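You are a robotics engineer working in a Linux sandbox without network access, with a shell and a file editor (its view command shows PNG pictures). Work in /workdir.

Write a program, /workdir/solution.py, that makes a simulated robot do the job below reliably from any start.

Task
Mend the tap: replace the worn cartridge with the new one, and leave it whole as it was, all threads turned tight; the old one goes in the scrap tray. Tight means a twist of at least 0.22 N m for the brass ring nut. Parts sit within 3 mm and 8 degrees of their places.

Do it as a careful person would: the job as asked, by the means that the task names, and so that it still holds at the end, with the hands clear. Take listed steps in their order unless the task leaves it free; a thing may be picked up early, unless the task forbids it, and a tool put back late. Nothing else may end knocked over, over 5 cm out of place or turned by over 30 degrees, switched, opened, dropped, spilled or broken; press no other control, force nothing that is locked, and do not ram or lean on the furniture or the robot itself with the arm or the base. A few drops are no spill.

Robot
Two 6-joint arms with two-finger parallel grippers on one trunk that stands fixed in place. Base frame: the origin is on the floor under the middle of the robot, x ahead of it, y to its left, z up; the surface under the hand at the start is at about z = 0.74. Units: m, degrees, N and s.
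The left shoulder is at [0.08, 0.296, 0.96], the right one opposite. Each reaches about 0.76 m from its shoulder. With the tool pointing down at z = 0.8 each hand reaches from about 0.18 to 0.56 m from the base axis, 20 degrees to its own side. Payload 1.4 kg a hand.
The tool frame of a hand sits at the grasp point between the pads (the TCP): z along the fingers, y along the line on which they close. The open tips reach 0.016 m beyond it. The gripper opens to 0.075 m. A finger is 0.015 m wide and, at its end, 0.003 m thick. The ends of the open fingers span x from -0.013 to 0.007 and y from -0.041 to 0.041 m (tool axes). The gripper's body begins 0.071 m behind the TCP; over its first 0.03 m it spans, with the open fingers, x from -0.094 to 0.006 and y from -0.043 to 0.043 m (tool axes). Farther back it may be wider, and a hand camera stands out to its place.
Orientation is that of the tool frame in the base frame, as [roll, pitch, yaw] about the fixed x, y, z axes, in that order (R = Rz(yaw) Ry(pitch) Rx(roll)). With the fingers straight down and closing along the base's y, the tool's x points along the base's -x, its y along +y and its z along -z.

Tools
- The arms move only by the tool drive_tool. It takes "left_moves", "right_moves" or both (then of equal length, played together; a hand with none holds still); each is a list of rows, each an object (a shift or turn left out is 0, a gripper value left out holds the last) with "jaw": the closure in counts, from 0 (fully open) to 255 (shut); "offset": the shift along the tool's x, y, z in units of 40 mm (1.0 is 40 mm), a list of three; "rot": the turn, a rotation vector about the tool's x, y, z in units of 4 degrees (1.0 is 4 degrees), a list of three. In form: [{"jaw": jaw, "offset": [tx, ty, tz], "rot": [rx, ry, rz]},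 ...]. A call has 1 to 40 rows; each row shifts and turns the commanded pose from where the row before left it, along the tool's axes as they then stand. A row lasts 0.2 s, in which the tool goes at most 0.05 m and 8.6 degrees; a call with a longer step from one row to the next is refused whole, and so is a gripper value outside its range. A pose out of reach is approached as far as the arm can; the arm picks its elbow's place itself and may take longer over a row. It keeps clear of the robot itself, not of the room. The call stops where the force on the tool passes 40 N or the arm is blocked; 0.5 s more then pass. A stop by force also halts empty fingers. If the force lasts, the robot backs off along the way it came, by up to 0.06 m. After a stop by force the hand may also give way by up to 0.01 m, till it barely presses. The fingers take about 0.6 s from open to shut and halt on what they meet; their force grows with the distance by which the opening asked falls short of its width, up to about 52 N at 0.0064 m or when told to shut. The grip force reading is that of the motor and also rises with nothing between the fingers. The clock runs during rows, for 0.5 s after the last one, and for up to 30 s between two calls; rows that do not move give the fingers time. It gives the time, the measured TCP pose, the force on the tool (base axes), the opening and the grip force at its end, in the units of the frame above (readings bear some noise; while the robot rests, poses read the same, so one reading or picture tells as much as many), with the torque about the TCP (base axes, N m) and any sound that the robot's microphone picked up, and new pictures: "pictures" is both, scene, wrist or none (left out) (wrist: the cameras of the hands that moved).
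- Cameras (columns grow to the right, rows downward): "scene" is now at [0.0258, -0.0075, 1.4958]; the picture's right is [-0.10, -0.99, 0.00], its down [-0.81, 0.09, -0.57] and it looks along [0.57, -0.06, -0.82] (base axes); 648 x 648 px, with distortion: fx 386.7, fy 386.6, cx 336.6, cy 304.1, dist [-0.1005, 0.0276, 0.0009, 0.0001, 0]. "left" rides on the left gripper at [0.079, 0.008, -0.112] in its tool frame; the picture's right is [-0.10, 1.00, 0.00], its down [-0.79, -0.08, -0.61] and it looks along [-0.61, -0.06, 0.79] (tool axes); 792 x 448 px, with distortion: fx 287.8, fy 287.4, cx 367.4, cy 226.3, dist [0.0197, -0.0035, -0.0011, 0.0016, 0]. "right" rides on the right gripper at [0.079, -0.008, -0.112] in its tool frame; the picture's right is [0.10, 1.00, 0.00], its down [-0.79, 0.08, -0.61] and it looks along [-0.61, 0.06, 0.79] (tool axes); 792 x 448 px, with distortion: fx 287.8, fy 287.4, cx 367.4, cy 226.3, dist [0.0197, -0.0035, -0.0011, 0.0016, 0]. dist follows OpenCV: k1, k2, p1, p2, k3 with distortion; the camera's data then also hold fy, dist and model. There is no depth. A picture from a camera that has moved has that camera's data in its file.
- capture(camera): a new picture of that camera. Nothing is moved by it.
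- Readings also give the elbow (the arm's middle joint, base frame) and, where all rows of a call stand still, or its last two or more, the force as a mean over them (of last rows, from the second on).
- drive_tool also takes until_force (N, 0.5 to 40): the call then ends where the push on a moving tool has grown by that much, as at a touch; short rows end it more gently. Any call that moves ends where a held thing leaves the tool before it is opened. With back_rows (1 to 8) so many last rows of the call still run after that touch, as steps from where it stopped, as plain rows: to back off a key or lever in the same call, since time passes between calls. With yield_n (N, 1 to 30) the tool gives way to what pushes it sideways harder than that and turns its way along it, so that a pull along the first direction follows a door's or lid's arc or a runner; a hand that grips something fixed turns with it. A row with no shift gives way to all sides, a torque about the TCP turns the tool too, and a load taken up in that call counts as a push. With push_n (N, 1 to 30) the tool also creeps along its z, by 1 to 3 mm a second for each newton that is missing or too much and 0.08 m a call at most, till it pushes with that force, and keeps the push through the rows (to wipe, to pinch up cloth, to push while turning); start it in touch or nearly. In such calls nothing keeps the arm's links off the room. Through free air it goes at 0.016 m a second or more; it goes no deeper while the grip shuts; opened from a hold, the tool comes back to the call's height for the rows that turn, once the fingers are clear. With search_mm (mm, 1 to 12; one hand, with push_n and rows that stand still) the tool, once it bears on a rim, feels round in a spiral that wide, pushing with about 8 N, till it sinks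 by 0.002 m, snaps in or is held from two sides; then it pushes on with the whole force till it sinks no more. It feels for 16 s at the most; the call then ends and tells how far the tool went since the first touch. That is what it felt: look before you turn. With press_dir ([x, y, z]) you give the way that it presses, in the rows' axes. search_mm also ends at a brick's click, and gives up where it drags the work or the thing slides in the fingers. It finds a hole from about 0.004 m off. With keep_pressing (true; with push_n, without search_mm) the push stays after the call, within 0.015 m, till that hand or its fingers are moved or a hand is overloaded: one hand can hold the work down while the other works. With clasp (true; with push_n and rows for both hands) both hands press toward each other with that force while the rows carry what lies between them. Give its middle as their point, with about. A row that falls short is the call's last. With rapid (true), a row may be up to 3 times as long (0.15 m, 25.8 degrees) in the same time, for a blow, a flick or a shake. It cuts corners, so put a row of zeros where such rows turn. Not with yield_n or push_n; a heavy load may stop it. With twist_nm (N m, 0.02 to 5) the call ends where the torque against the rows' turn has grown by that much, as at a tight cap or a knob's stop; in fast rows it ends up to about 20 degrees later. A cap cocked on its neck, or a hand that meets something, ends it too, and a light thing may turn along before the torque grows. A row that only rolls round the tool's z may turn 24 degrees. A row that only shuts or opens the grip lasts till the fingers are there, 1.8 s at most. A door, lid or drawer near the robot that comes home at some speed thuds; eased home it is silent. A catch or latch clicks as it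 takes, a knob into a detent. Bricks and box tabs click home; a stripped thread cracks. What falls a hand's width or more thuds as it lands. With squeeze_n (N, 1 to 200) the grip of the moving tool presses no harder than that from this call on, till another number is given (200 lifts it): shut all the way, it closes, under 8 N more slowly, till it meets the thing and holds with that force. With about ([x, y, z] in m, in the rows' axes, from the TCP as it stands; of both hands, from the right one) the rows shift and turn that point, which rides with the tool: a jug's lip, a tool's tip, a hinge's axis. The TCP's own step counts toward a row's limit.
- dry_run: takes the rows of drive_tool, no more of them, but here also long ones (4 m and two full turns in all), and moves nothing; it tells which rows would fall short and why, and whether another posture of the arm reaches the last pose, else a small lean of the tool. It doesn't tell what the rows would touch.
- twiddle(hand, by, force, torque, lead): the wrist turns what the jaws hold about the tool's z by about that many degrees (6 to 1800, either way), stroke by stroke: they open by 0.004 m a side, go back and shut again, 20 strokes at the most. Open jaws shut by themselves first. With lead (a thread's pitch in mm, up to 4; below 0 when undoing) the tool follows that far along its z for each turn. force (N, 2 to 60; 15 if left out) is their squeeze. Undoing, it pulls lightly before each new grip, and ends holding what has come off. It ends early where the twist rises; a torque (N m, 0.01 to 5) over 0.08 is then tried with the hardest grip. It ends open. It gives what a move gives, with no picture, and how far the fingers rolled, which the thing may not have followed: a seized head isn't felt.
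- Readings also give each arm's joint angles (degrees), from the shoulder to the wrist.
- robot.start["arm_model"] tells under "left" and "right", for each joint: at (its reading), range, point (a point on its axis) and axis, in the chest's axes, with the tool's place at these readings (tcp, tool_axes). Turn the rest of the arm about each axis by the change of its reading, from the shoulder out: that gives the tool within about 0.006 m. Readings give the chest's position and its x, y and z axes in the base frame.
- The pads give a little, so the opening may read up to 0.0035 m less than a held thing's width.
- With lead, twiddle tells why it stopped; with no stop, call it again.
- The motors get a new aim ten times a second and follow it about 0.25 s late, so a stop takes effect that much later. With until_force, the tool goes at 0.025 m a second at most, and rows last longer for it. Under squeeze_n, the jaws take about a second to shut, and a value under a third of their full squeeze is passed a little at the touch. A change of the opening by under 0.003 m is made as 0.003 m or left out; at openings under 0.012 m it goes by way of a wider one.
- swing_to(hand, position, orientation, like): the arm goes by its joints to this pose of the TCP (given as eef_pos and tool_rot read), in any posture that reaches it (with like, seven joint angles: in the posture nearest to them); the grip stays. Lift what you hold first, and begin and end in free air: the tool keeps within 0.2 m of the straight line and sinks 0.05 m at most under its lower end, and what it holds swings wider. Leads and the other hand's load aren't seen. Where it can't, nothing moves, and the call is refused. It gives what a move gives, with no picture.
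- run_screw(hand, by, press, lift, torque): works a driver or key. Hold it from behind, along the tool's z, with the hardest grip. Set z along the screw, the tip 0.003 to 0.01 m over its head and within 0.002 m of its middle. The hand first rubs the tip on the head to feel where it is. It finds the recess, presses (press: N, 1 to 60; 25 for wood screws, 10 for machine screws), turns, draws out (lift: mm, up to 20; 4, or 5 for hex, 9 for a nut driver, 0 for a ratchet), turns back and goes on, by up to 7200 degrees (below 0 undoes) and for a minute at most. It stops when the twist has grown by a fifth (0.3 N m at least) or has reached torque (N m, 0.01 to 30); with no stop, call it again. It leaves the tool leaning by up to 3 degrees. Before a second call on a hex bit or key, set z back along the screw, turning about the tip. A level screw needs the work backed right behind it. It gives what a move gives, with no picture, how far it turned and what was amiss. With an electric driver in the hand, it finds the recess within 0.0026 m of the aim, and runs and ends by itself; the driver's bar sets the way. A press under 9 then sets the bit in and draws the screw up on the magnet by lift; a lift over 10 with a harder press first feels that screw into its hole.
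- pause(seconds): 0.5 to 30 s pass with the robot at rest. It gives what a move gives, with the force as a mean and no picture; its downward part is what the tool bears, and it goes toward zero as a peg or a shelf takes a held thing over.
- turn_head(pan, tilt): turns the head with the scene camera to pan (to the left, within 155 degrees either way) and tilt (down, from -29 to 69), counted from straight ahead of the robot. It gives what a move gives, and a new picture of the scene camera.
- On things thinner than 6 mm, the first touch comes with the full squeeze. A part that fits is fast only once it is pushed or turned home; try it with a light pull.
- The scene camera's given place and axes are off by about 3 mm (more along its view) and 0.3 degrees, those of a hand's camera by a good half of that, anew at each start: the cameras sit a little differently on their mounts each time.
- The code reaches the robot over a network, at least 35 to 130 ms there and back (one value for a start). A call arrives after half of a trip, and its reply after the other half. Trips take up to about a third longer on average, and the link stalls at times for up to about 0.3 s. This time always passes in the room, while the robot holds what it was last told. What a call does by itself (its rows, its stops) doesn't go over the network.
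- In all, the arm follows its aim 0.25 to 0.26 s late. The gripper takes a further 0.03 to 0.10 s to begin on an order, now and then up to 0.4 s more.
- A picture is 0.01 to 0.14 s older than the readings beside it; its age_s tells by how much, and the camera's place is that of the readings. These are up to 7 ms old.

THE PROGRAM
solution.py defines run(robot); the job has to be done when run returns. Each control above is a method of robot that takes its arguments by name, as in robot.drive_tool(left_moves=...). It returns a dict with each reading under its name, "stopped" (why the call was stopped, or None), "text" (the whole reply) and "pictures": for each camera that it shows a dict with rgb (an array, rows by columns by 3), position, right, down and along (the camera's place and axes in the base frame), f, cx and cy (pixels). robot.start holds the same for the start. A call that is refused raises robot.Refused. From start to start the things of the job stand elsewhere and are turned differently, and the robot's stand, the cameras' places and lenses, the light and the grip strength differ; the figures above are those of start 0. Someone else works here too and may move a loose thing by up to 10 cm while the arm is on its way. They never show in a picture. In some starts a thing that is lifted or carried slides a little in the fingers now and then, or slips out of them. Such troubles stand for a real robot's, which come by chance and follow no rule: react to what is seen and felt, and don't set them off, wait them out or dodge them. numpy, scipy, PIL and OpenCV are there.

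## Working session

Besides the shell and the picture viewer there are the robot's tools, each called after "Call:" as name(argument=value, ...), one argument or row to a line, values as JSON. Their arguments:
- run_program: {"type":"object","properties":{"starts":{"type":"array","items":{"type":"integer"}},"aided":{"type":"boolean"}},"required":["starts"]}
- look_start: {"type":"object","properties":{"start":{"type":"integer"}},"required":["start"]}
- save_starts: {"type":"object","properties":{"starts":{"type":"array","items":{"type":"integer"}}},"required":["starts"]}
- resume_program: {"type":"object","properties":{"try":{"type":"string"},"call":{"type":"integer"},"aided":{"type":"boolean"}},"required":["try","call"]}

Start 0 reads:
time_s: 0.0
left_eef_pos: [0.312, 0.2441, 1.0261]
left_tool_rot: [179.8, 0.5, -180.0]
left_ft_force: [-0.1, 0.9, -0.3]
left_wrist_torque: [0.03, 0.0, 0.0]
left_width: 0.0751
left_finger_force: 0.0
left_joint angles: [10.8, 6.8, 0.0, 86.8, 86.1, 90.3, 10.8]
left_elbow: [0.1098, 0.2898, 1.2219]
right_eef_pos: [0.262, -0.0751, 1.0262]
right_tool_rot: [179.3, 0.0, -179.9]
right_ft_force: [-0.2, -0.8, -0.2]
right_wrist_torque: [0.05, 0.01, 0.05]
right_width: 0.0751
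right_finger_force: 0.1
right_joint angles: [42.2, 14.1, 0.0, 78.2, 87.3, 89.5, 42.1]
right_elbow: [0.1219, -0.243, 1.2158]
chest position: [0.0, -0.0, 0.9599]
chest axes: [[1.0, -0.0002, 0.0], [0.0002, 1.0, 0.0], [0.0, 0.0, 1.0]]
head pan, tilt: [-6.0, 54.9]
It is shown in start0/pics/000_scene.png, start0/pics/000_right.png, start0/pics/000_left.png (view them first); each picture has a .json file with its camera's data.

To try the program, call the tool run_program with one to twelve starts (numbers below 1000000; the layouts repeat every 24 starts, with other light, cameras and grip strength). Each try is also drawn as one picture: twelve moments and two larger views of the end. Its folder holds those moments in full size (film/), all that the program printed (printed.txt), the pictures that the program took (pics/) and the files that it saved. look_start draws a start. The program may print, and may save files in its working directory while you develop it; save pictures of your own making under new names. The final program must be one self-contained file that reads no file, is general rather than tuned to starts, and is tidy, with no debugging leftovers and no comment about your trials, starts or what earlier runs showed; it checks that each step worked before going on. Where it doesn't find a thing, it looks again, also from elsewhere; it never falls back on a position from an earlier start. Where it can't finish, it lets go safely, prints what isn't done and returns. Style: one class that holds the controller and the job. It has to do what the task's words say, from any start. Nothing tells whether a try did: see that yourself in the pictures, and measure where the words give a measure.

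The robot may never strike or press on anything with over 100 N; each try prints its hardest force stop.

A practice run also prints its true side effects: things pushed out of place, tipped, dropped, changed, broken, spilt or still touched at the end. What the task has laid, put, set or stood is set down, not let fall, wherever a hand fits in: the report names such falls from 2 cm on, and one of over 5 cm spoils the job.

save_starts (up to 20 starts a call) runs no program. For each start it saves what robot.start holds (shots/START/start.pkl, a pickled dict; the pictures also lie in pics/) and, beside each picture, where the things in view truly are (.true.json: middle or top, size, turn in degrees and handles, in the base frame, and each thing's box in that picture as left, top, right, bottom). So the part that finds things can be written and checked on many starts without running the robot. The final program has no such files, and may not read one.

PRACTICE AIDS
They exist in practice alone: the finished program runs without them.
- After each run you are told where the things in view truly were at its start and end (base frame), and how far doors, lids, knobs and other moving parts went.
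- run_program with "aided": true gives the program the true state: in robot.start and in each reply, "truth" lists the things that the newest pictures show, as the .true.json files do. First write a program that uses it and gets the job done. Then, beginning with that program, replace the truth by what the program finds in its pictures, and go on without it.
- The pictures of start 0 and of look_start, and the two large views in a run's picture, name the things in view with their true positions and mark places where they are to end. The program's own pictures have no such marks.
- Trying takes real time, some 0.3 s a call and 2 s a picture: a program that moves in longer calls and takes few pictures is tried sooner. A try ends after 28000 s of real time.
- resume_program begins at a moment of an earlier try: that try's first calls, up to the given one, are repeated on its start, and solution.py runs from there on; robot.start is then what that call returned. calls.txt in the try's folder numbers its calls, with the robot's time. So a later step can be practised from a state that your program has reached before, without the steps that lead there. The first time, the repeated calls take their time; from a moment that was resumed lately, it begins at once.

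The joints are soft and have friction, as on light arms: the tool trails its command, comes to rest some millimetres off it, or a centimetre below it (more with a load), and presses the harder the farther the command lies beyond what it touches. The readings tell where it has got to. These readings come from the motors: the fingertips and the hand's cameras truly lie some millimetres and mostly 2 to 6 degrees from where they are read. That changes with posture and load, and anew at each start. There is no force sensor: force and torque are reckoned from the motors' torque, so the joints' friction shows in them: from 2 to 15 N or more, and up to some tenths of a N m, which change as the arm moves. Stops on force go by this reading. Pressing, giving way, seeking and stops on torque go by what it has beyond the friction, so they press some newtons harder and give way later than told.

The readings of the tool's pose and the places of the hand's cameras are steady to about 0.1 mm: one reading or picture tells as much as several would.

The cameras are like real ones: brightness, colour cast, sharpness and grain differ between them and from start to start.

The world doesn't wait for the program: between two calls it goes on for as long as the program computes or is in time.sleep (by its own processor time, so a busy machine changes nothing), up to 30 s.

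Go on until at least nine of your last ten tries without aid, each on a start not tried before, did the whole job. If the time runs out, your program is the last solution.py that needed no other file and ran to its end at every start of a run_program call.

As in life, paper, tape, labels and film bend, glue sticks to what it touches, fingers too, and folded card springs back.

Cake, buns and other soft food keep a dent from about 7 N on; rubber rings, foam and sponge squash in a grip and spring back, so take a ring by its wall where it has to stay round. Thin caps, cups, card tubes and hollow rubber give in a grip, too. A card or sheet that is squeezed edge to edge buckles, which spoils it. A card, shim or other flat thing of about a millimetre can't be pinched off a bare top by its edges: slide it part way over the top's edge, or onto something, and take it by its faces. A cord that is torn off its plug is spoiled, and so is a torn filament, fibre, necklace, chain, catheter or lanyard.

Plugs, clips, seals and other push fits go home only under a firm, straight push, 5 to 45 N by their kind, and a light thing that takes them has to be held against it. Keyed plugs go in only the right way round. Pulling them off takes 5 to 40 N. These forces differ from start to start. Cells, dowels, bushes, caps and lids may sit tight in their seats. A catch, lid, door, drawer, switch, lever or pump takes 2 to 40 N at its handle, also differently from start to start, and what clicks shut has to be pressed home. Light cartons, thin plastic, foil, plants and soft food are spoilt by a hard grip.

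```bash
cd /workdir; ls -laR . | head -50; for f in start0/pics/*.json; do echo $f; cat $f; echo; done
```

```text
.:
total 16
drwxr-xr-x  4 agent agent 4096 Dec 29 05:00 .
drwxr-xr-x 22 root  root  4096 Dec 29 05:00 ..
drwxr-xr-x  2 agent agent 4096 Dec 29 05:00 pics
drwxr-xr-x  3 agent agent 4096 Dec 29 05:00 start0

./pics:
total 8
drwxr-xr-x 2 agent agent 4096 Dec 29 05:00 .
drwxr-xr-x 4 agent agent 4096 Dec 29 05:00 ..

./start0:
total 12
drwxr-xr-x 3 agent agent 4096 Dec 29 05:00 .
drwxr-xr-x 4 agent agent 4096 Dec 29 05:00 ..
drwxr-xr-x 2 agent agent 4096 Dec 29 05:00 pics

./start0/pics:
total 1384
drwxr-xr-x 2 agent agent   4096 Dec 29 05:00 .
drwxr-xr-x 3 agent agent   4096 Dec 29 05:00 ..
-rw-r--r-- 1 agent agent    278 Jan  1  1970 000_left.json
-rw-r--r-- 1 agent agent 386009 Jan  1  1970 000_left.png
-rw-r--r-- 1 agent agent    277 Jan  1  1970 000_right.json
-rw-r--r-- 1 agent agent 385673 Jan  1  1970 000_right.png
-rw-r--r-- 1 agent agent    277 Jan  1  1970 000_scene.json
-rw-r--r-- 1 agent agent 617466 Jan  1  1970 000_scene.png
start0/pics/000_left.json
{"position": [0.2318, 0.2521, 1.1379], "right": [0.0962, 0.9954, 0.0024], "down": [0.7825, -0.0771, 0.6179], "along": [0.6152, -0.0576, -0.7863], "f": 287.8, "cx": 367.4, "cy": 226.3, "fy": 287.4, "dist": [0.0197, -0.0035, -0.0011, 0.0016, 0], "model": "radial", "age_s": 0.046}
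start0/pics/000_right.json
{"position": [0.1818, -0.0841, 1.1371], "right": [-0.1006, 0.9949, 0.0093], "down": [0.7868, 0.0738, 0.6128], "along": [0.6089, 0.069, -0.7902], "f": 287.8, "cx": 367.4, "cy": 226.3, "fy": 287.4, "dist": [0.0197, -0.0035, -0.0011, 0.0016, 0], "model": "radial", "age_s": 0.051}
start0/pics/000_scene.json
{"position": [0.0258, -0.0075, 1.4958], "right": [-0.1041, -0.9946, 0.0], "down": [-0.8137, 0.0852, -0.575], "along": [0.5719, -0.0599, -0.8181], "f": 386.7, "cx": 336.6, "cy": 304.1, "fy": 386.6, "dist": [-0.1005, 0.0276, 0.0009, 0.0001, 0], "model": "radial", "age_s": 0.037}
```

View /workdir/start0/pics/000_scene.png

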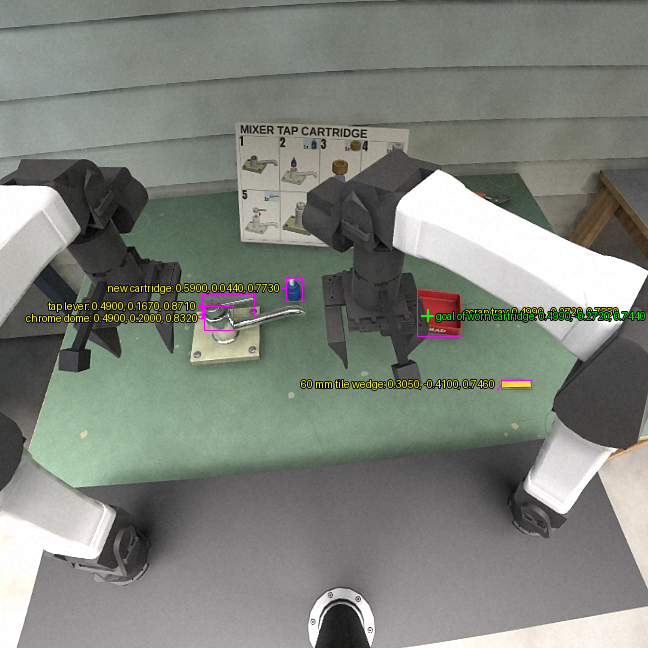

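View /workdir/start0/pics/000_right.png

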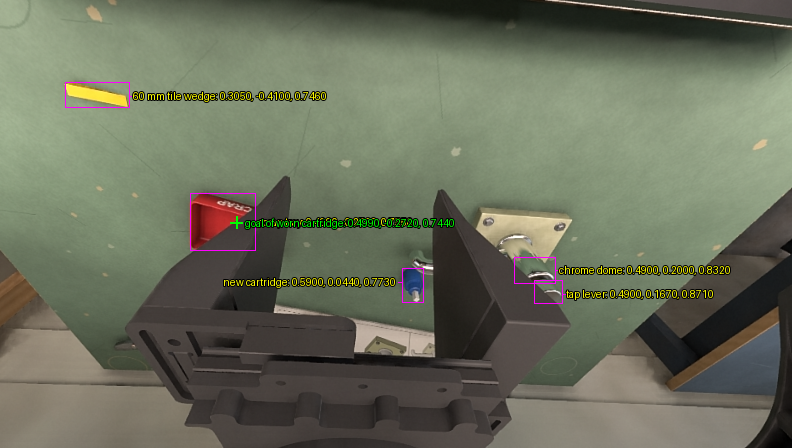

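View /workdir/start0/pics/000_left.png

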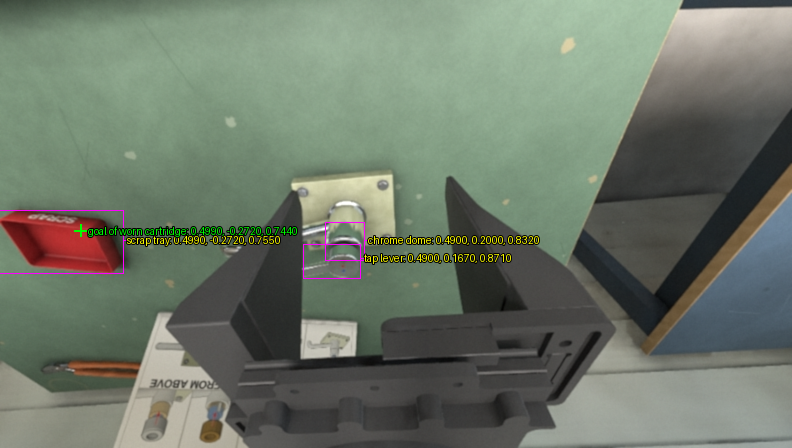

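Call:
save_starts(
  starts=[0,1,2,3,4,5,6,7,8,9,10,11],
)

```text
shots/0: start.pkl, pics/000_scene.true.json, pics/000_right.true.json, pics/000_left.true.json
shots/1: start.pkl, pics/000_scene.true.json, pics/000_right.true.json, pics/000_left.true.json
shots/2: start.pkl, pics/000_scene.true.json, pics/000_right.true.json, pics/000_left.true.json
shots/3: start.pkl, pics/000_scene.true.json, pics/000_right.true.json, pics/000_left.true.json
shots/4: start.pkl, pics/000_scene.true.json, pics/000_right.true.json, pics/000_left.true.json
shots/5: start.pkl, pics/000_scene.true.json, pics/000_right.true.json, pics/000_left.true.json
shots/6: start.pkl, pics/000_scene.true.json, pics/000_right.true.json, pics/000_left.true.json
shots/7: start.pkl, pics/000_scene.true.json, pics/000_right.true.json, pics/000_left.true.json
shots/8: start.pkl, pics/000_scene.true.json, pics/000_right.true.json, pics/000_left.true.json
shots/9: start.pkl, pics/000_scene.true.json, pics/000_right.true.json, pics/000_left.true.json
shots/10: start.pkl, pics/000_scene.true.json, pics/000_right.true.json, pics/000_left.true.json
shots/11: start.pkl, pics/000_scene.true.json, pics/000_right.true.json, pics/000_left.true.json
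```

```bash
cd /workdir; ls -R shots | head -40; nproc; free -g; python3 -c "import cv2, scipy, numpy; print(cv2.__version__, scipy.__version__, numpy.__version__)"; python3 --version; pip list 2>/dev/null
```

```text
shots:
0
1
10
11
2
3
4
5
6
7
8
9

shots/0:
pics
start.pkl

shots/0/pics:
000_left.json
000_left.png
000_left.true.json
000_right.json
000_right.png
000_right.true.json
000_scene.json
000_scene.png
000_scene.true.json

shots/1:
pics
start.pkl

shots/1/pics:
000_left.json
000_left.png
000_left.true.json
000_right.json
000_right.png
000_right.true.json
2
               total        used        free      shared  buff/cache   available
Mem:               3           0           3           0           0           3
Swap:              0           0           0
4.12.0 1.16.1 2.3.5
Python 3.13.15
```

Call:
save_starts(
  starts=[12,13,14,15,16,17,18,19,20,21,22,23],
)

```text
shots/12: start.pkl, pics/000_scene.true.json, pics/000_right.true.json, pics/000_left.true.json
shots/13: start.pkl, pics/000_scene.true.json, pics/000_right.true.json, pics/000_left.true.json
shots/14: start.pkl, pics/000_scene.true.json, pics/000_right.true.json, pics/000_left.true.json
shots/15: start.pkl, pics/000_scene.true.json, pics/000_right.true.json, pics/000_left.true.json
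shots/16: start.pkl, pics/000_scene.true.json, pics/000_right.true.json, pics/000_left.true.json
shots/17: start.pkl, pics/000_scene.true.json, pics/000_right.true.json, pics/000_left.true.json
shots/18: start.pkl, pics/000_scene.true.json, pics/000_right.true.json, pics/000_left.true.json
shots/19: start.pkl, pics/000_scene.true.json, pics/000_right.true.json, pics/000_left.true.json
shots/20: start.pkl, pics/000_scene.true.json, pics/000_right.true.json, pics/000_left.true.json
shots/21: start.pkl, pics/000_scene.true.json, pics/000_right.true.json, pics/000_left.true.json
shots/22: start.pkl, pics/000_scene.true.json, pics/000_right.true.json, pics/000_left.true.json
shots/23: start.pkl, pics/000_scene.true.json, pics/000_right.true.json, pics/000_left.true.json
```

```bash
cd /workdir; cat shots/0/pics/000_scene.true.json; echo; cat shots/1/pics/000_scene.true.json; python3 -c "
import pickle
d=pickle.load(open('shots/0/start.pkl','rb'))
for k,v in d.items():
    if k=='pictures':
        for c,p in v.items(): print(c,{kk:(vv.shape if kk=='rgb' else vv) for kk,vv in p.items()})
    else: print(k,repr(v))
"; python3 -c "import importlib.metadata as m; print([d.name for d in m.distributions()])"
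```

```text
{"time_s": 0.0, "things": [{"name": "new cartridge", "centre": [0.59, 0.044, 0.773], "size": [0.035, 0.037, 0.066], "yaw": 65.0, "tilt": 0, "foot_top_z": [0.74, 0.806], "box": [286, 278, 302, 301]}, {"name": "chrome dome", "centre": [0.49, 0.2, 0.832], "size": [0.054, 0.054, 0.034], "yaw": -90.0, "tilt": 0, "foot_top_z": [0.815, 0.849], "box": [204, 306, 233, 330]}, {"name": "tap lever", "centre": [0.49, 0.167, 0.871], "size": [0.107, 0.042, 0.033], "yaw": -90.0, "tilt": 0, "foot_top_z": [0.854, 0.888], "box": [202, 294, 254, 317]}, {"name": "scrap tray", "top": [0.499, -0.272, 0.744], "size": [0.116, 0.086], "yaw": -105.0}, {"name": "scrap tray", "centre": [0.499, -0.272, 0.755], "size": [0.13, 0.1, 0.03], "yaw": -105.0, "tilt": 0, "foot_top_z": [0.74, 0.77], "box": [417, 289, 461, 336]}, {"name": "60 mm tile wedge", "centre": [0.305, -0.41, 0.746], "size": [0.06, 0.014, 0.011], "yaw": -99.0, "tilt": 0, "foot_top_z": [0.74, 0.751], "box": [501, 380, 531, 389]}]}
{"time_s": 0.0, "things": [{"name": "new cartridge", "centre": [0.37, -0.139, 0.773], "size": [0.035, 0.037, 0.066], "yaw": -38.0, "tilt": 0, "foot_top_z": [0.74, 0.806], "box": [406, 382, 424, 404]}, {"name": "chrome dome", "centre": [0.49, 0.2, 0.832], "size": [0.054, 0.054, 0.034], "yaw": -90.0, "tilt": 0, "foot_top_z": [0.815, 0.849], "box": [262, 313, 286, 332]}, {"name": "tap lever", "centre": [0.49, 0.168, 0.871], "size": [0.107, 0.042, 0.033], "yaw": -90.0, "tilt": 0, "foot_top_z": [0.854, 0.888], "box": [262, 300, 308, 320]}, {"name": "scrap tray", "top": [0.553, -0.171, 0.744], "size": [0.116, 0.086], "yaw": -129.0}, {"name": "60 mm tile wedge", "centre": [0.305, -0.41, 0.746], "size": [0.06, 0.014, 0.011], "yaw": -99.0, "tilt": 0, "foot_top_z": [0.74, 0.751], "box": [522, 427, 551, 442]},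 {"name": "scrap tray", "centre": [0.553, -0.171, 0.755], "size": [0.13, 0.1, 0.03], "yaw": -129.0, "tilt": 0, "foot_top_z": [0.74, 0.77], "box": [394, 302, 458, 358]}]}stopped None
text 'time_s: 0.0\nleft_eef_pos: [0.312, 0.2441, 1.0261]\nleft_tool_rot: [179.8, 0.5, -180.0]\nleft_ft_force: [-0.1, 0.9, -0.3]\nleft_wrist_torque: [0.03, 0.0, 0.0]\nleft_width: 0.0751\nleft_finger_force: 0.0\nleft_joint angles: [10.8, 6.8, 0.0, 86.8, 86.1, 90.3, 10.8]\nleft_elbow: [0.1098, 0.2898, 1.2219]\nright_eef_pos: [0.262, -0.0751, 1.0262]\nright_tool_rot: [179.3, 0.0, -179.9]\nright_ft_force: [-0.2, -0.8, -0.2]\nright_wrist_torque: [0.05, 0.01, 0.05]\nright_width: 0.0751\nright_finger_force: 0.1\nright_joint angles: [42.2, 14.1, 0.0, 78.2, 87.3, 89.5, 42.1]\nright_elbow: [0.1219, -0.243, 1.2158]\nchest position: [0.0, -0.0, 0.9599]\nchest axes: [[1.0, -0.0002, 0.0], [0.0002, 1.0, 0.0], [0.0, 0.0, 1.0]]\nhead pan, tilt: [-6.0, 54.9]'
time_s 0.0
left_eef_pos [0.312, 0.2441, 1.0261]
left_tool_rot [179.8, 0.5, -180.0]
left_ft_force [-0.1, 0.9, -0.3]
left_wrist_torque [0.03, 0.0, 0.0]
left_width 0.0751
left_finger_force 0.0
left_joint angles [10.8, 6.8, 0.0, 86.8, 86.1, 90.3, 10.8]
left_elbow [0.1098, 0.2898, 1.2219]
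right_eef_pos [0.262, -0.0751, 1.0262]
right_tool_rot [179.3, 0.0, -179.9]
right_ft_force [-0.2, -0.8, -0.2]
right_wrist_torque [0.05, 0.01, 0.05]
right_width 0.0751
right_finger_force 0.1
right_joint angles [42.2, 14.1, 0.0, 78.2, 87.3, 89.5, 42.1]
right_elbow [0.1219, -0.243, 1.2158]
chest position [0.0, -0.0, 0.9599]
chest axes [[1.0, -0.0002, 0.0], [0.0002, 1.0, 0.0], [0.0, 0.0, 1.0]]
head pan, tilt [-6.0, 54.9]
scene {'position': array([ 0.0258, -0.0075,  1.4958]), 'right': array([-0.1041, -0.9946,  0.    ]), 'down': array([-0.8137,  0.0852, -0.575 ]), 'along': array([ 0.5719, -0.0599, -0.8181]), 'f': 386.7, 'cx': 336.6, 'cy': 304.1, 'fy': 386.6, 'dist': array([-1.005e-01,  2.760e-02,  9.000e-04,  1.000e-04,  0.000e+00]), 'model': 'radial', 'age_s': 0.037, 'rgb': (648, 648, 3)}
right {'position': array([ 0.1818, -0.0841,  1.1371]), 'right': array([-0.1006,  0.9949,  0.0093]), 'down': array([0.7868, 0.0738, 0.6128]), 'along': array([ 0.6089,  0.069 , -0.7902]), 'f': 287.8, 'cx': 367.4, 'cy': 226.3, 'fy': 287.4, 'dist': array([ 0.0197, -0.0035, -0.0011,  0.0016,  0.    ]), 'model': 'radial', 'age_s': 0.051, 'rgb': (448, 792, 3)}
left {'position': array([0.2318, 0.2521, 1.1379]), 'right': array([0.0962, 0.9954, 0.0024]), 'down': array([ 0.7825, -0.0771,  0.6179]), 'along': array([ 0.6152, -0.0576, -0.7863]), 'f': 287.8, 'cx': 367.4, 'cy': 226.3, 'fy': 287.4, 'dist': array([ 0.0197, -0.0035, -0.0011,  0.0016,  0.    ]), 'model': 'radial', 'age_s': 0.046, 'rgb': (448, 792, 3)}
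arm_model {'left': {'at': [10.85, 6.78, 0.01, 86.75, 86.06, 90.32, 10.83], 'range': [[-148.0, 173.0], [-88.0, 118.0], [0.0, 0.0], [2.0, 175.0], [-88.0, 88.0], [2.0, 178.0], [-118.0, 118.0]], 'point': [[0.06, 0.3, -0.0409], [0.0796, 0.2962, 0.0], [0.0796, 0.2962, 0.0], [0.1102, 0.2903, 0.2622], [0.354, 0.2436, 0.307], [0.3934, 0.2361, 0.2332], [0.3548, 0.2437, 0.1977]], 'axis': [[0.0, 0.0, -1.0], [0.1882, 0.9821, 0.0], [0.0, 0.0, 0.0], [0.1882, 0.9821, 0.0], [0.1882, 0.9821, 0.0], [0.9821, -0.1882, 0.0072], [-0.0082, -0.0042, 1.0]], 'slides': [False, False, False, False, False, False, False], 'tcp': [0.3119, 0.2443, 0.0663], 'tool_axes': [[-1.0, 0.0004, -0.0082], [0.0003, 1.0, 0.0042], [0.0082, 0.0042, -1.0]]}, 'right': {'at': [42.22, 14.08, 0.0, 78.17, 87.28, 89.54, 42.13], 'range': [[-148.0, 173.0], [-88.0, 118.0], [0.0, 0.0], [2.0, 175.0], [-88.0, 88.0], [2.0, 178.0], [-118.0, 118.0]], 'point': [[0.06, -0.3, -0.0409], [0.0748, -0.2865, 0.0], [0.0748, -0.2865, 0.0], [0.1224, -0.2434, 0.2561], [0.3054, -0.0773, 0.3064], [0.3351, -0.0503, 0.2327], [0.3059, -0.0765, 0.1971]], 'axis': [[0.0, 0.0, 1.0], [-0.672, 0.7405, 0.0], [0.0, 0.0, 0.0], [-0.672, 0.7405, 0.0], [-0.672, 0.7405, 0.0], [-0.7405, -0.672, -0.0082], [0.0007, 0.0115, -0.9999]], 'slides': [False, False, False, False, False, False, False], 'tcp': [0.262, -0.075, 0.0661], 'tool_axes': [[-1.0, -0.0017, -0.0007], [-0.0017, 0.9999, 0.0115], [0.0007, 0.0115, -0.9999]]}}
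['opencv-python-headless', 'PyOpenGL', 'scipy', 'pillow', 'fsspec', 'numpy', 'absl-py', 'glfw', 'mujoco', 'etils', 'typing_extensions', 'importlib_resources', 'zipp']
```

```bash
cd /workdir; python3 -c "
import json,pickle,glob
for s in range(24):
    d=pickle.load(open(f'shots/{s}/start.pkl','rb'))
    T={}
    for c in ['scene','left','right']:
        for t in json.load(open(f'shots/{s}/pics/000_{c}.true.json'))['things']:
            if 'centre' in t: T[t['name']]=(t['centre'],t['yaw'])
    print(s,d['head pan, tilt'],d['left_eef_pos'],d['right_eef_pos'],d['chest position'],d['pictures']['scene']['position'])
    print('    ',T)
"
python3 -c "
from PIL import Image
W=Image.new('RGB',(648*3,648*2))
for k in range(4):
  for i in range(6):
    W.paste(Image.open(f'shots/{k*6+i}/pics/000_scene.png'),((i%3)*648,(i//3)*648))
  W.save(f'/tmp/m{k}.png')
"
```

```text
0 [-6.0, 54.9] [0.312, 0.2441, 1.0261] [0.262, -0.0751, 1.0262] [0.0, -0.0, 0.9599] [ 0.0258 -0.0075  1.4958]
     {'new cartridge': ([0.59, 0.044, 0.773], 65.0), 'chrome dome': ([0.49, 0.2, 0.832], -90.0), 'tap lever': ([0.49, 0.167, 0.871], -90.0), 'scrap tray': ([0.499, -0.272, 0.755], -105.0), '60 mm tile wedge': ([0.305, -0.41, 0.746], -99.0)}
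1 [6.0, 51.8] [0.3147, 0.2375, 1.0261] [0.3971, -0.2996, 0.8848] [0.0002, -0.0001, 0.96] [0.029  0.0078 1.4998]
     {'new cartridge': ([0.37, -0.139, 0.773], -38.0), 'chrome dome': ([0.49, 0.2, 0.832], -90.0), 'tap lever': ([0.49, 0.168, 0.871], -90.0), '60 mm tile wedge': ([0.305, -0.41, 0.746], -99.0), 'scrap tray': ([0.553, -0.171, 0.755], -129.0)}
2 [-3.2, 55.8] [0.2097, 0.5141, 1.0271] [0.397, -0.3001, 0.8848] [-0.0001, -0.0001, 0.96] [ 0.0251 -0.0039  1.4946]
     {'new cartridge': ([0.45, -0.106, 0.773], -122.0), 'chrome dome': ([0.54, 0.3, 0.832], -90.0), 'tap lever': ([0.54, 0.268, 0.871], -90.0), '60 mm tile wedge': ([0.355, -0.31, 0.746], -99.0), 'scrap tray': ([0.492, -0.274, 0.755], -99.0)}
3 [-7.4, 57.9] [0.3218, 0.2344, 1.0267] [0.3974, -0.301, 0.8849] [-0.0001, 0.0001, 0.9601] [ 0.0224 -0.009   1.492 ]
     {'new cartridge': ([0.574, -0.128, 0.773], 159.0), 'chrome dome': ([0.49, 0.25, 0.832], -90.0), 'tap lever': ([0.49, 0.218, 0.871], -90.0), 'scrap tray': ([0.412, -0.284, 0.755], -91.0), '60 mm tile wedge': ([0.305, -0.36, 0.746], -99.0), 'leaflet': ([0.752, -0.056, 0.873], -100.0)}
4 [4.5, 56.0] [0.3028, 0.3056, 1.0256] [0.3974, -0.3034, 0.8849] [0.0001, 0.0, 0.96] [0.0249 0.0056 1.4944]
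     {'new cartridge': ([0.472, -0.116, 0.773], 128.0), 'chrome dome': ([0.49, 0.3, 0.832], -90.0), 'tap lever': ([0.49, 0.268, 0.871], -90.0), '60 mm tile wedge': ([0.305, -0.31, 0.746], -99.0), 'scrap tray': ([0.455, 0.033, 0.755], -86.0)}
5 [-3.4, 56.7] [0.2939, 0.2624, 1.0254] [0.3995, -0.2997, 0.8852] [0.0001, 0.0, 0.9601] [ 0.0242 -0.0041  1.4935]
     {'new cartridge': ([0.607, 0.148, 0.773], 115.0), 'chrome dome': ([0.49, 0.25, 0.832], -90.0), 'tap lever': ([0.49, 0.218, 0.871], -90.0), '60 mm tile wedge': ([0.305, -0.36, 0.746], -99.0), 'scrap tray': ([0.56, -0.244, 0.755], -123.0)}
6 [17.1, 58.6] [0.2874, 0.272, 1.0256] [0.3966, -0.3033, 0.8851] [0.0, -0.0, 0.9601] [0.0192 0.0201 1.4913]
     {'new cartridge': ([0.337, 0.238, 0.773], -105.0), 'chrome dome': ([0.49, 0.3, 0.832], -90.0), 'tap lever': ([0.49, 0.268, 0.871], -90.0), '60 mm tile wedge': ([0.305, -0.31, 0.746], -99.0), 'scrap tray': ([0.438, -0.14, 0.755], -68.0)}
7 [12.4, 59.9] [0.2831, 0.3134, 1.0251] [0.3973, -0.3023, 0.8848] [-0.0, 0.0002, 0.9599] [0.0191 0.0143 1.4897]
     {'new cartridge': ([0.529, 0.197, 0.773], 127.0), 'chrome dome': ([0.49, 0.35, 0.832], -90.0), 'tap lever': ([0.49, 0.318, 0.871], -90.0), '60 mm tile wedge': ([0.305, -0.26, 0.746], -99.0), 'scrap tray': ([0.445, -0.191, 0.755], -54.0)}
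8 [2.0, 40.6] [0.3274, 0.2793, 1.0263] [0.3964, -0.3008, 0.8847] [-0.0, -0.0001, 0.96] [0.0385 0.0029 1.5153]
     {'new cartridge': ([0.605, -0.048, 0.773], -107.0), 'chrome dome': ([0.49, 0.25, 0.832], -90.0), 'tap lever': ([0.49, 0.218, 0.871], -90.0), '60 mm tile wedge': ([0.305, -0.36, 0.746], -99.0), 'scrap tray': ([0.604, -0.241, 0.755], -59.0)}
9 [-45.5, 55.1] [0.3057, 0.3031, 1.0245] [0.2929, -0.4417, 1.0261] [0.0, -0.0001, 0.9601] [ 0.0044 -0.0514  1.4955]
     {'new cartridge': ([0.476, -0.414, 0.773], 31.0), 'chrome dome': ([0.523, -0.24, 0.832], -135.0), 'tap lever': ([0.5, -0.263, 0.871], -135.0), 'worn cartridge': ([0.522, -0.24, 0.838], -135.0), 'scrap tray': ([0.373, -0.356, 0.755], 150.0), 'leaflet': ([0.601, -0.613, 0.873], -148.0)}
10 [-0.2, 55.8] [0.2923, 0.2614, 1.0252] [0.2647, -0.0723, 1.0254] [-0.0, 0.0001, 0.96] [ 2.5300e-02 -2.0000e-04  1.4946e+00]
     {'new cartridge': ([0.474, -0.022, 0.773], -94.0), 'chrome dome': ([0.49, 0.25, 0.832], -90.0), 'tap lever': ([0.49, 0.217, 0.871], -90.0), '60 mm tile wedge': ([0.305, -0.36, 0.746], -99.0)}
11 [16.8, 62.8] [0.2704, 0.3565, 1.0252] [0.3972, -0.3019, 0.8849] [-0.0, -0.0002, 0.9601] [0.0147 0.0183 1.4864]
     {'new cartridge': ([0.517, -0.02, 0.773], 38.0), 'chrome dome': ([0.49, 0.35, 0.832], -90.0), 'tap lever': ([0.49, 0.318, 0.871], -90.0), '60 mm tile wedge': ([0.305, -0.26, 0.746], -99.0), 'scrap tray': ([0.324, 0.037, 0.755], -103.0)}
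12 [14.0, 56.6] [0.3286, 0.2768, 1.026] [0.399, -0.3023, 0.8854] [-0.0, 0.0, 0.96] [0.0224 0.017  1.4937]
     {'new cartridge': ([0.488, 0.003, 0.773], -64.0), 'chrome dome': ([0.49, 0.3, 0.832], -90.0), 'tap lever': ([0.49, 0.268, 0.871], -90.0), '60 mm tile wedge': ([0.305, -0.31, 0.746], -99.0), 'scrap tray': ([0.534, -0.126, 0.755], 87.0)}
13 [20.1, 59.3] [0.1695, 0.5337, 1.0245] [0.397, -0.3037, 0.885] [0.0001, -0.0, 0.9601] [0.0174 0.0232 1.4904]
     {'new cartridge': ([0.477, 0.08, 0.773], 104.0), 'chrome dome': ([0.49, 0.35, 0.832], -90.0), 'tap lever': ([0.49, 0.318, 0.871], -90.0), '60 mm tile wedge': ([0.305, -0.26, 0.746], -99.0), 'scrap tray': ([0.583, -0.059, 0.755], -81.0)}
14 [3.0, 61.2] [0.227, 0.4948, 1.0252] [0.3968, -0.3009, 0.8852] [-0.0, 0.0001, 0.96] [0.0192 0.0035 1.4882]
     {'new cartridge': ([0.542, -0.054, 0.773], 64.0), 'chrome dome': ([0.49, 0.2, 0.832], -90.0), 'tap lever': ([0.49, 0.168, 0.871], -90.0), '60 mm tile wedge': ([0.305, -0.41, 0.746], -99.0), 'scrap tray': ([0.603, -0.209, 0.755], -4.0)}
15 [45.4, 52.3] [0.157, 0.5388, 1.0226] [0.3965, -0.3029, 0.8853] [-0.0, -0.0001, 0.9599] [0.0065 0.0532 1.4991]
     {'new cartridge': ([0.386, 0.489, 0.773], 79.0), 'chrome dome': ([0.276, 0.559, 0.832], -45.0), 'tap lever': ([0.299, 0.536, 0.871], -45.0), '60 mm tile wedge': ([0.576, -0.004, 0.746], -54.0)}
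16 [-3.4, 53.6] [0.3101, 0.244, 1.0254] [0.2607, -0.0781, 1.0261] [-0.0001, 0.0002, 0.9601] [ 0.0273 -0.0043  1.4974]
     {'new cartridge': ([0.475, -0.171, 0.773], -64.0), 'chrome dome': ([0.49, 0.25, 0.832], -90.0), 'tap lever': ([0.49, 0.217, 0.871], -90.0), 'scrap tray': ([0.442, -0.299, 0.755], -80.0), '60 mm tile wedge': ([0.305, -0.36, 0.746], -99.0)}
17 [-3.0, 52.8] [0.2879, 0.2702, 1.0254] [0.3978, -0.303, 0.8846] [-0.0, -0.0001, 0.9599] [ 0.0283 -0.0038  1.4985]
     {'new cartridge': ([0.459, 0.117, 0.773], 130.0), 'chrome dome': ([0.49, 0.25, 0.832], -90.0), 'tap lever': ([0.49, 0.218, 0.871], -90.0), '60 mm tile wedge': ([0.305, -0.36, 0.746], -99.0), 'scrap tray': ([0.577, -0.311, 0.755], -61.0)}
18 [10.9, 49.2] [0.2855, 0.3471, 1.0255] [0.3969, -0.3004, 0.8856] [-0.0002, 0.0001, 0.96] [0.0303 0.0147 1.5031]
     {'new cartridge': ([0.539, 0.038, 0.773], 75.0), 'chrome dome': ([0.49, 0.35, 0.832], -90.0), 'tap lever': ([0.49, 0.318, 0.871], -90.0), '60 mm tile wedge': ([0.305, -0.26, 0.746], -99.0), 'scrap tray': ([0.378, -0.091, 0.755], -92.0)}
19 [-8.0, 64.6] [0.2135, 0.5085, 1.0242] [0.398, -0.3033, 0.885] [-0.0, -0.0001, 0.96] [ 0.0146 -0.0085  1.4843]
     {'new cartridge': ([0.542, 0.05, 0.773], 124.0), 'chrome dome': ([0.49, 0.25, 0.832], -90.0), 'tap lever': ([0.49, 0.218, 0.871], -90.0), '60 mm tile wedge': ([0.305, -0.36, 0.746], -99.0), 'scrap tray': ([0.609, -0.251, 0.755], -106.0)}
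20 [11.7, 63.9] [0.2812, 0.2782, 1.0249] [0.3973, -0.3033, 0.8849] [0.0001, 0.0001, 0.96] [0.0148 0.0126 1.4852]
     {'new cartridge': ([0.545, -0.018, 0.773], 57.0), 'chrome dome': ([0.49, 0.2, 0.832], -90.0), 'tap lever': ([0.49, 0.168, 0.871], -90.0), '60 mm tile wedge': ([0.305, -0.41, 0.746], -99.0), 'scrap tray': ([0.301, 0.016, 0.755], -97.0)}
21 [1.4, 61.2] [0.2014, 0.5091, 1.0236] [0.3973, -0.3008, 0.8851] [-0.0001, 0.0, 0.9601] [0.0192 0.0016 1.4882]
     {'new cartridge': ([0.487, 0.017, 0.773], -98.0), 'chrome dome': ([0.49, 0.25, 0.832], -90.0), 'tap lever': ([0.49, 0.218, 0.871], -90.0), '60 mm tile wedge': ([0.305, -0.36, 0.746], -99.0), 'scrap tray': ([0.396, -0.169, 0.755], -13.0)}
22 [-6.9, 53.2] [0.2103, 0.5099, 1.0271] [0.397, -0.2973, 0.8852] [-0.0002, 0.0002, 0.9599] [ 0.0275 -0.0089  1.498 ]
     {'new cartridge': ([0.492, 0.086, 0.773], 7.0), 'chrome dome': ([0.54, 0.25, 0.832], -90.0), 'tap lever': ([0.54, 0.218, 0.871], -90.0), 'scrap tray': ([0.436, -0.231, 0.755], -83.0), '60 mm tile wedge': ([0.355, -0.36, 0.746], -99.0)}
23 [0.6, 57.5] [0.3145, 0.232, 1.0253] [0.3972, -0.3, 0.8852] [0.0, 0.0003, 0.96] [2.3500e-02 7.0000e-04 1.4926e+00]
     {'new cartridge': ([0.432, -0.103, 0.773], 17.0), 'chrome dome': ([0.49, 0.25, 0.832], -90.0), 'tap lever': ([0.49, 0.218, 0.871], -90.0), '60 mm tile wedge': ([0.305, -0.36, 0.746], -99.0), 'scrap tray': ([0.57, -0.168, 0.755], 61.0)}
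```

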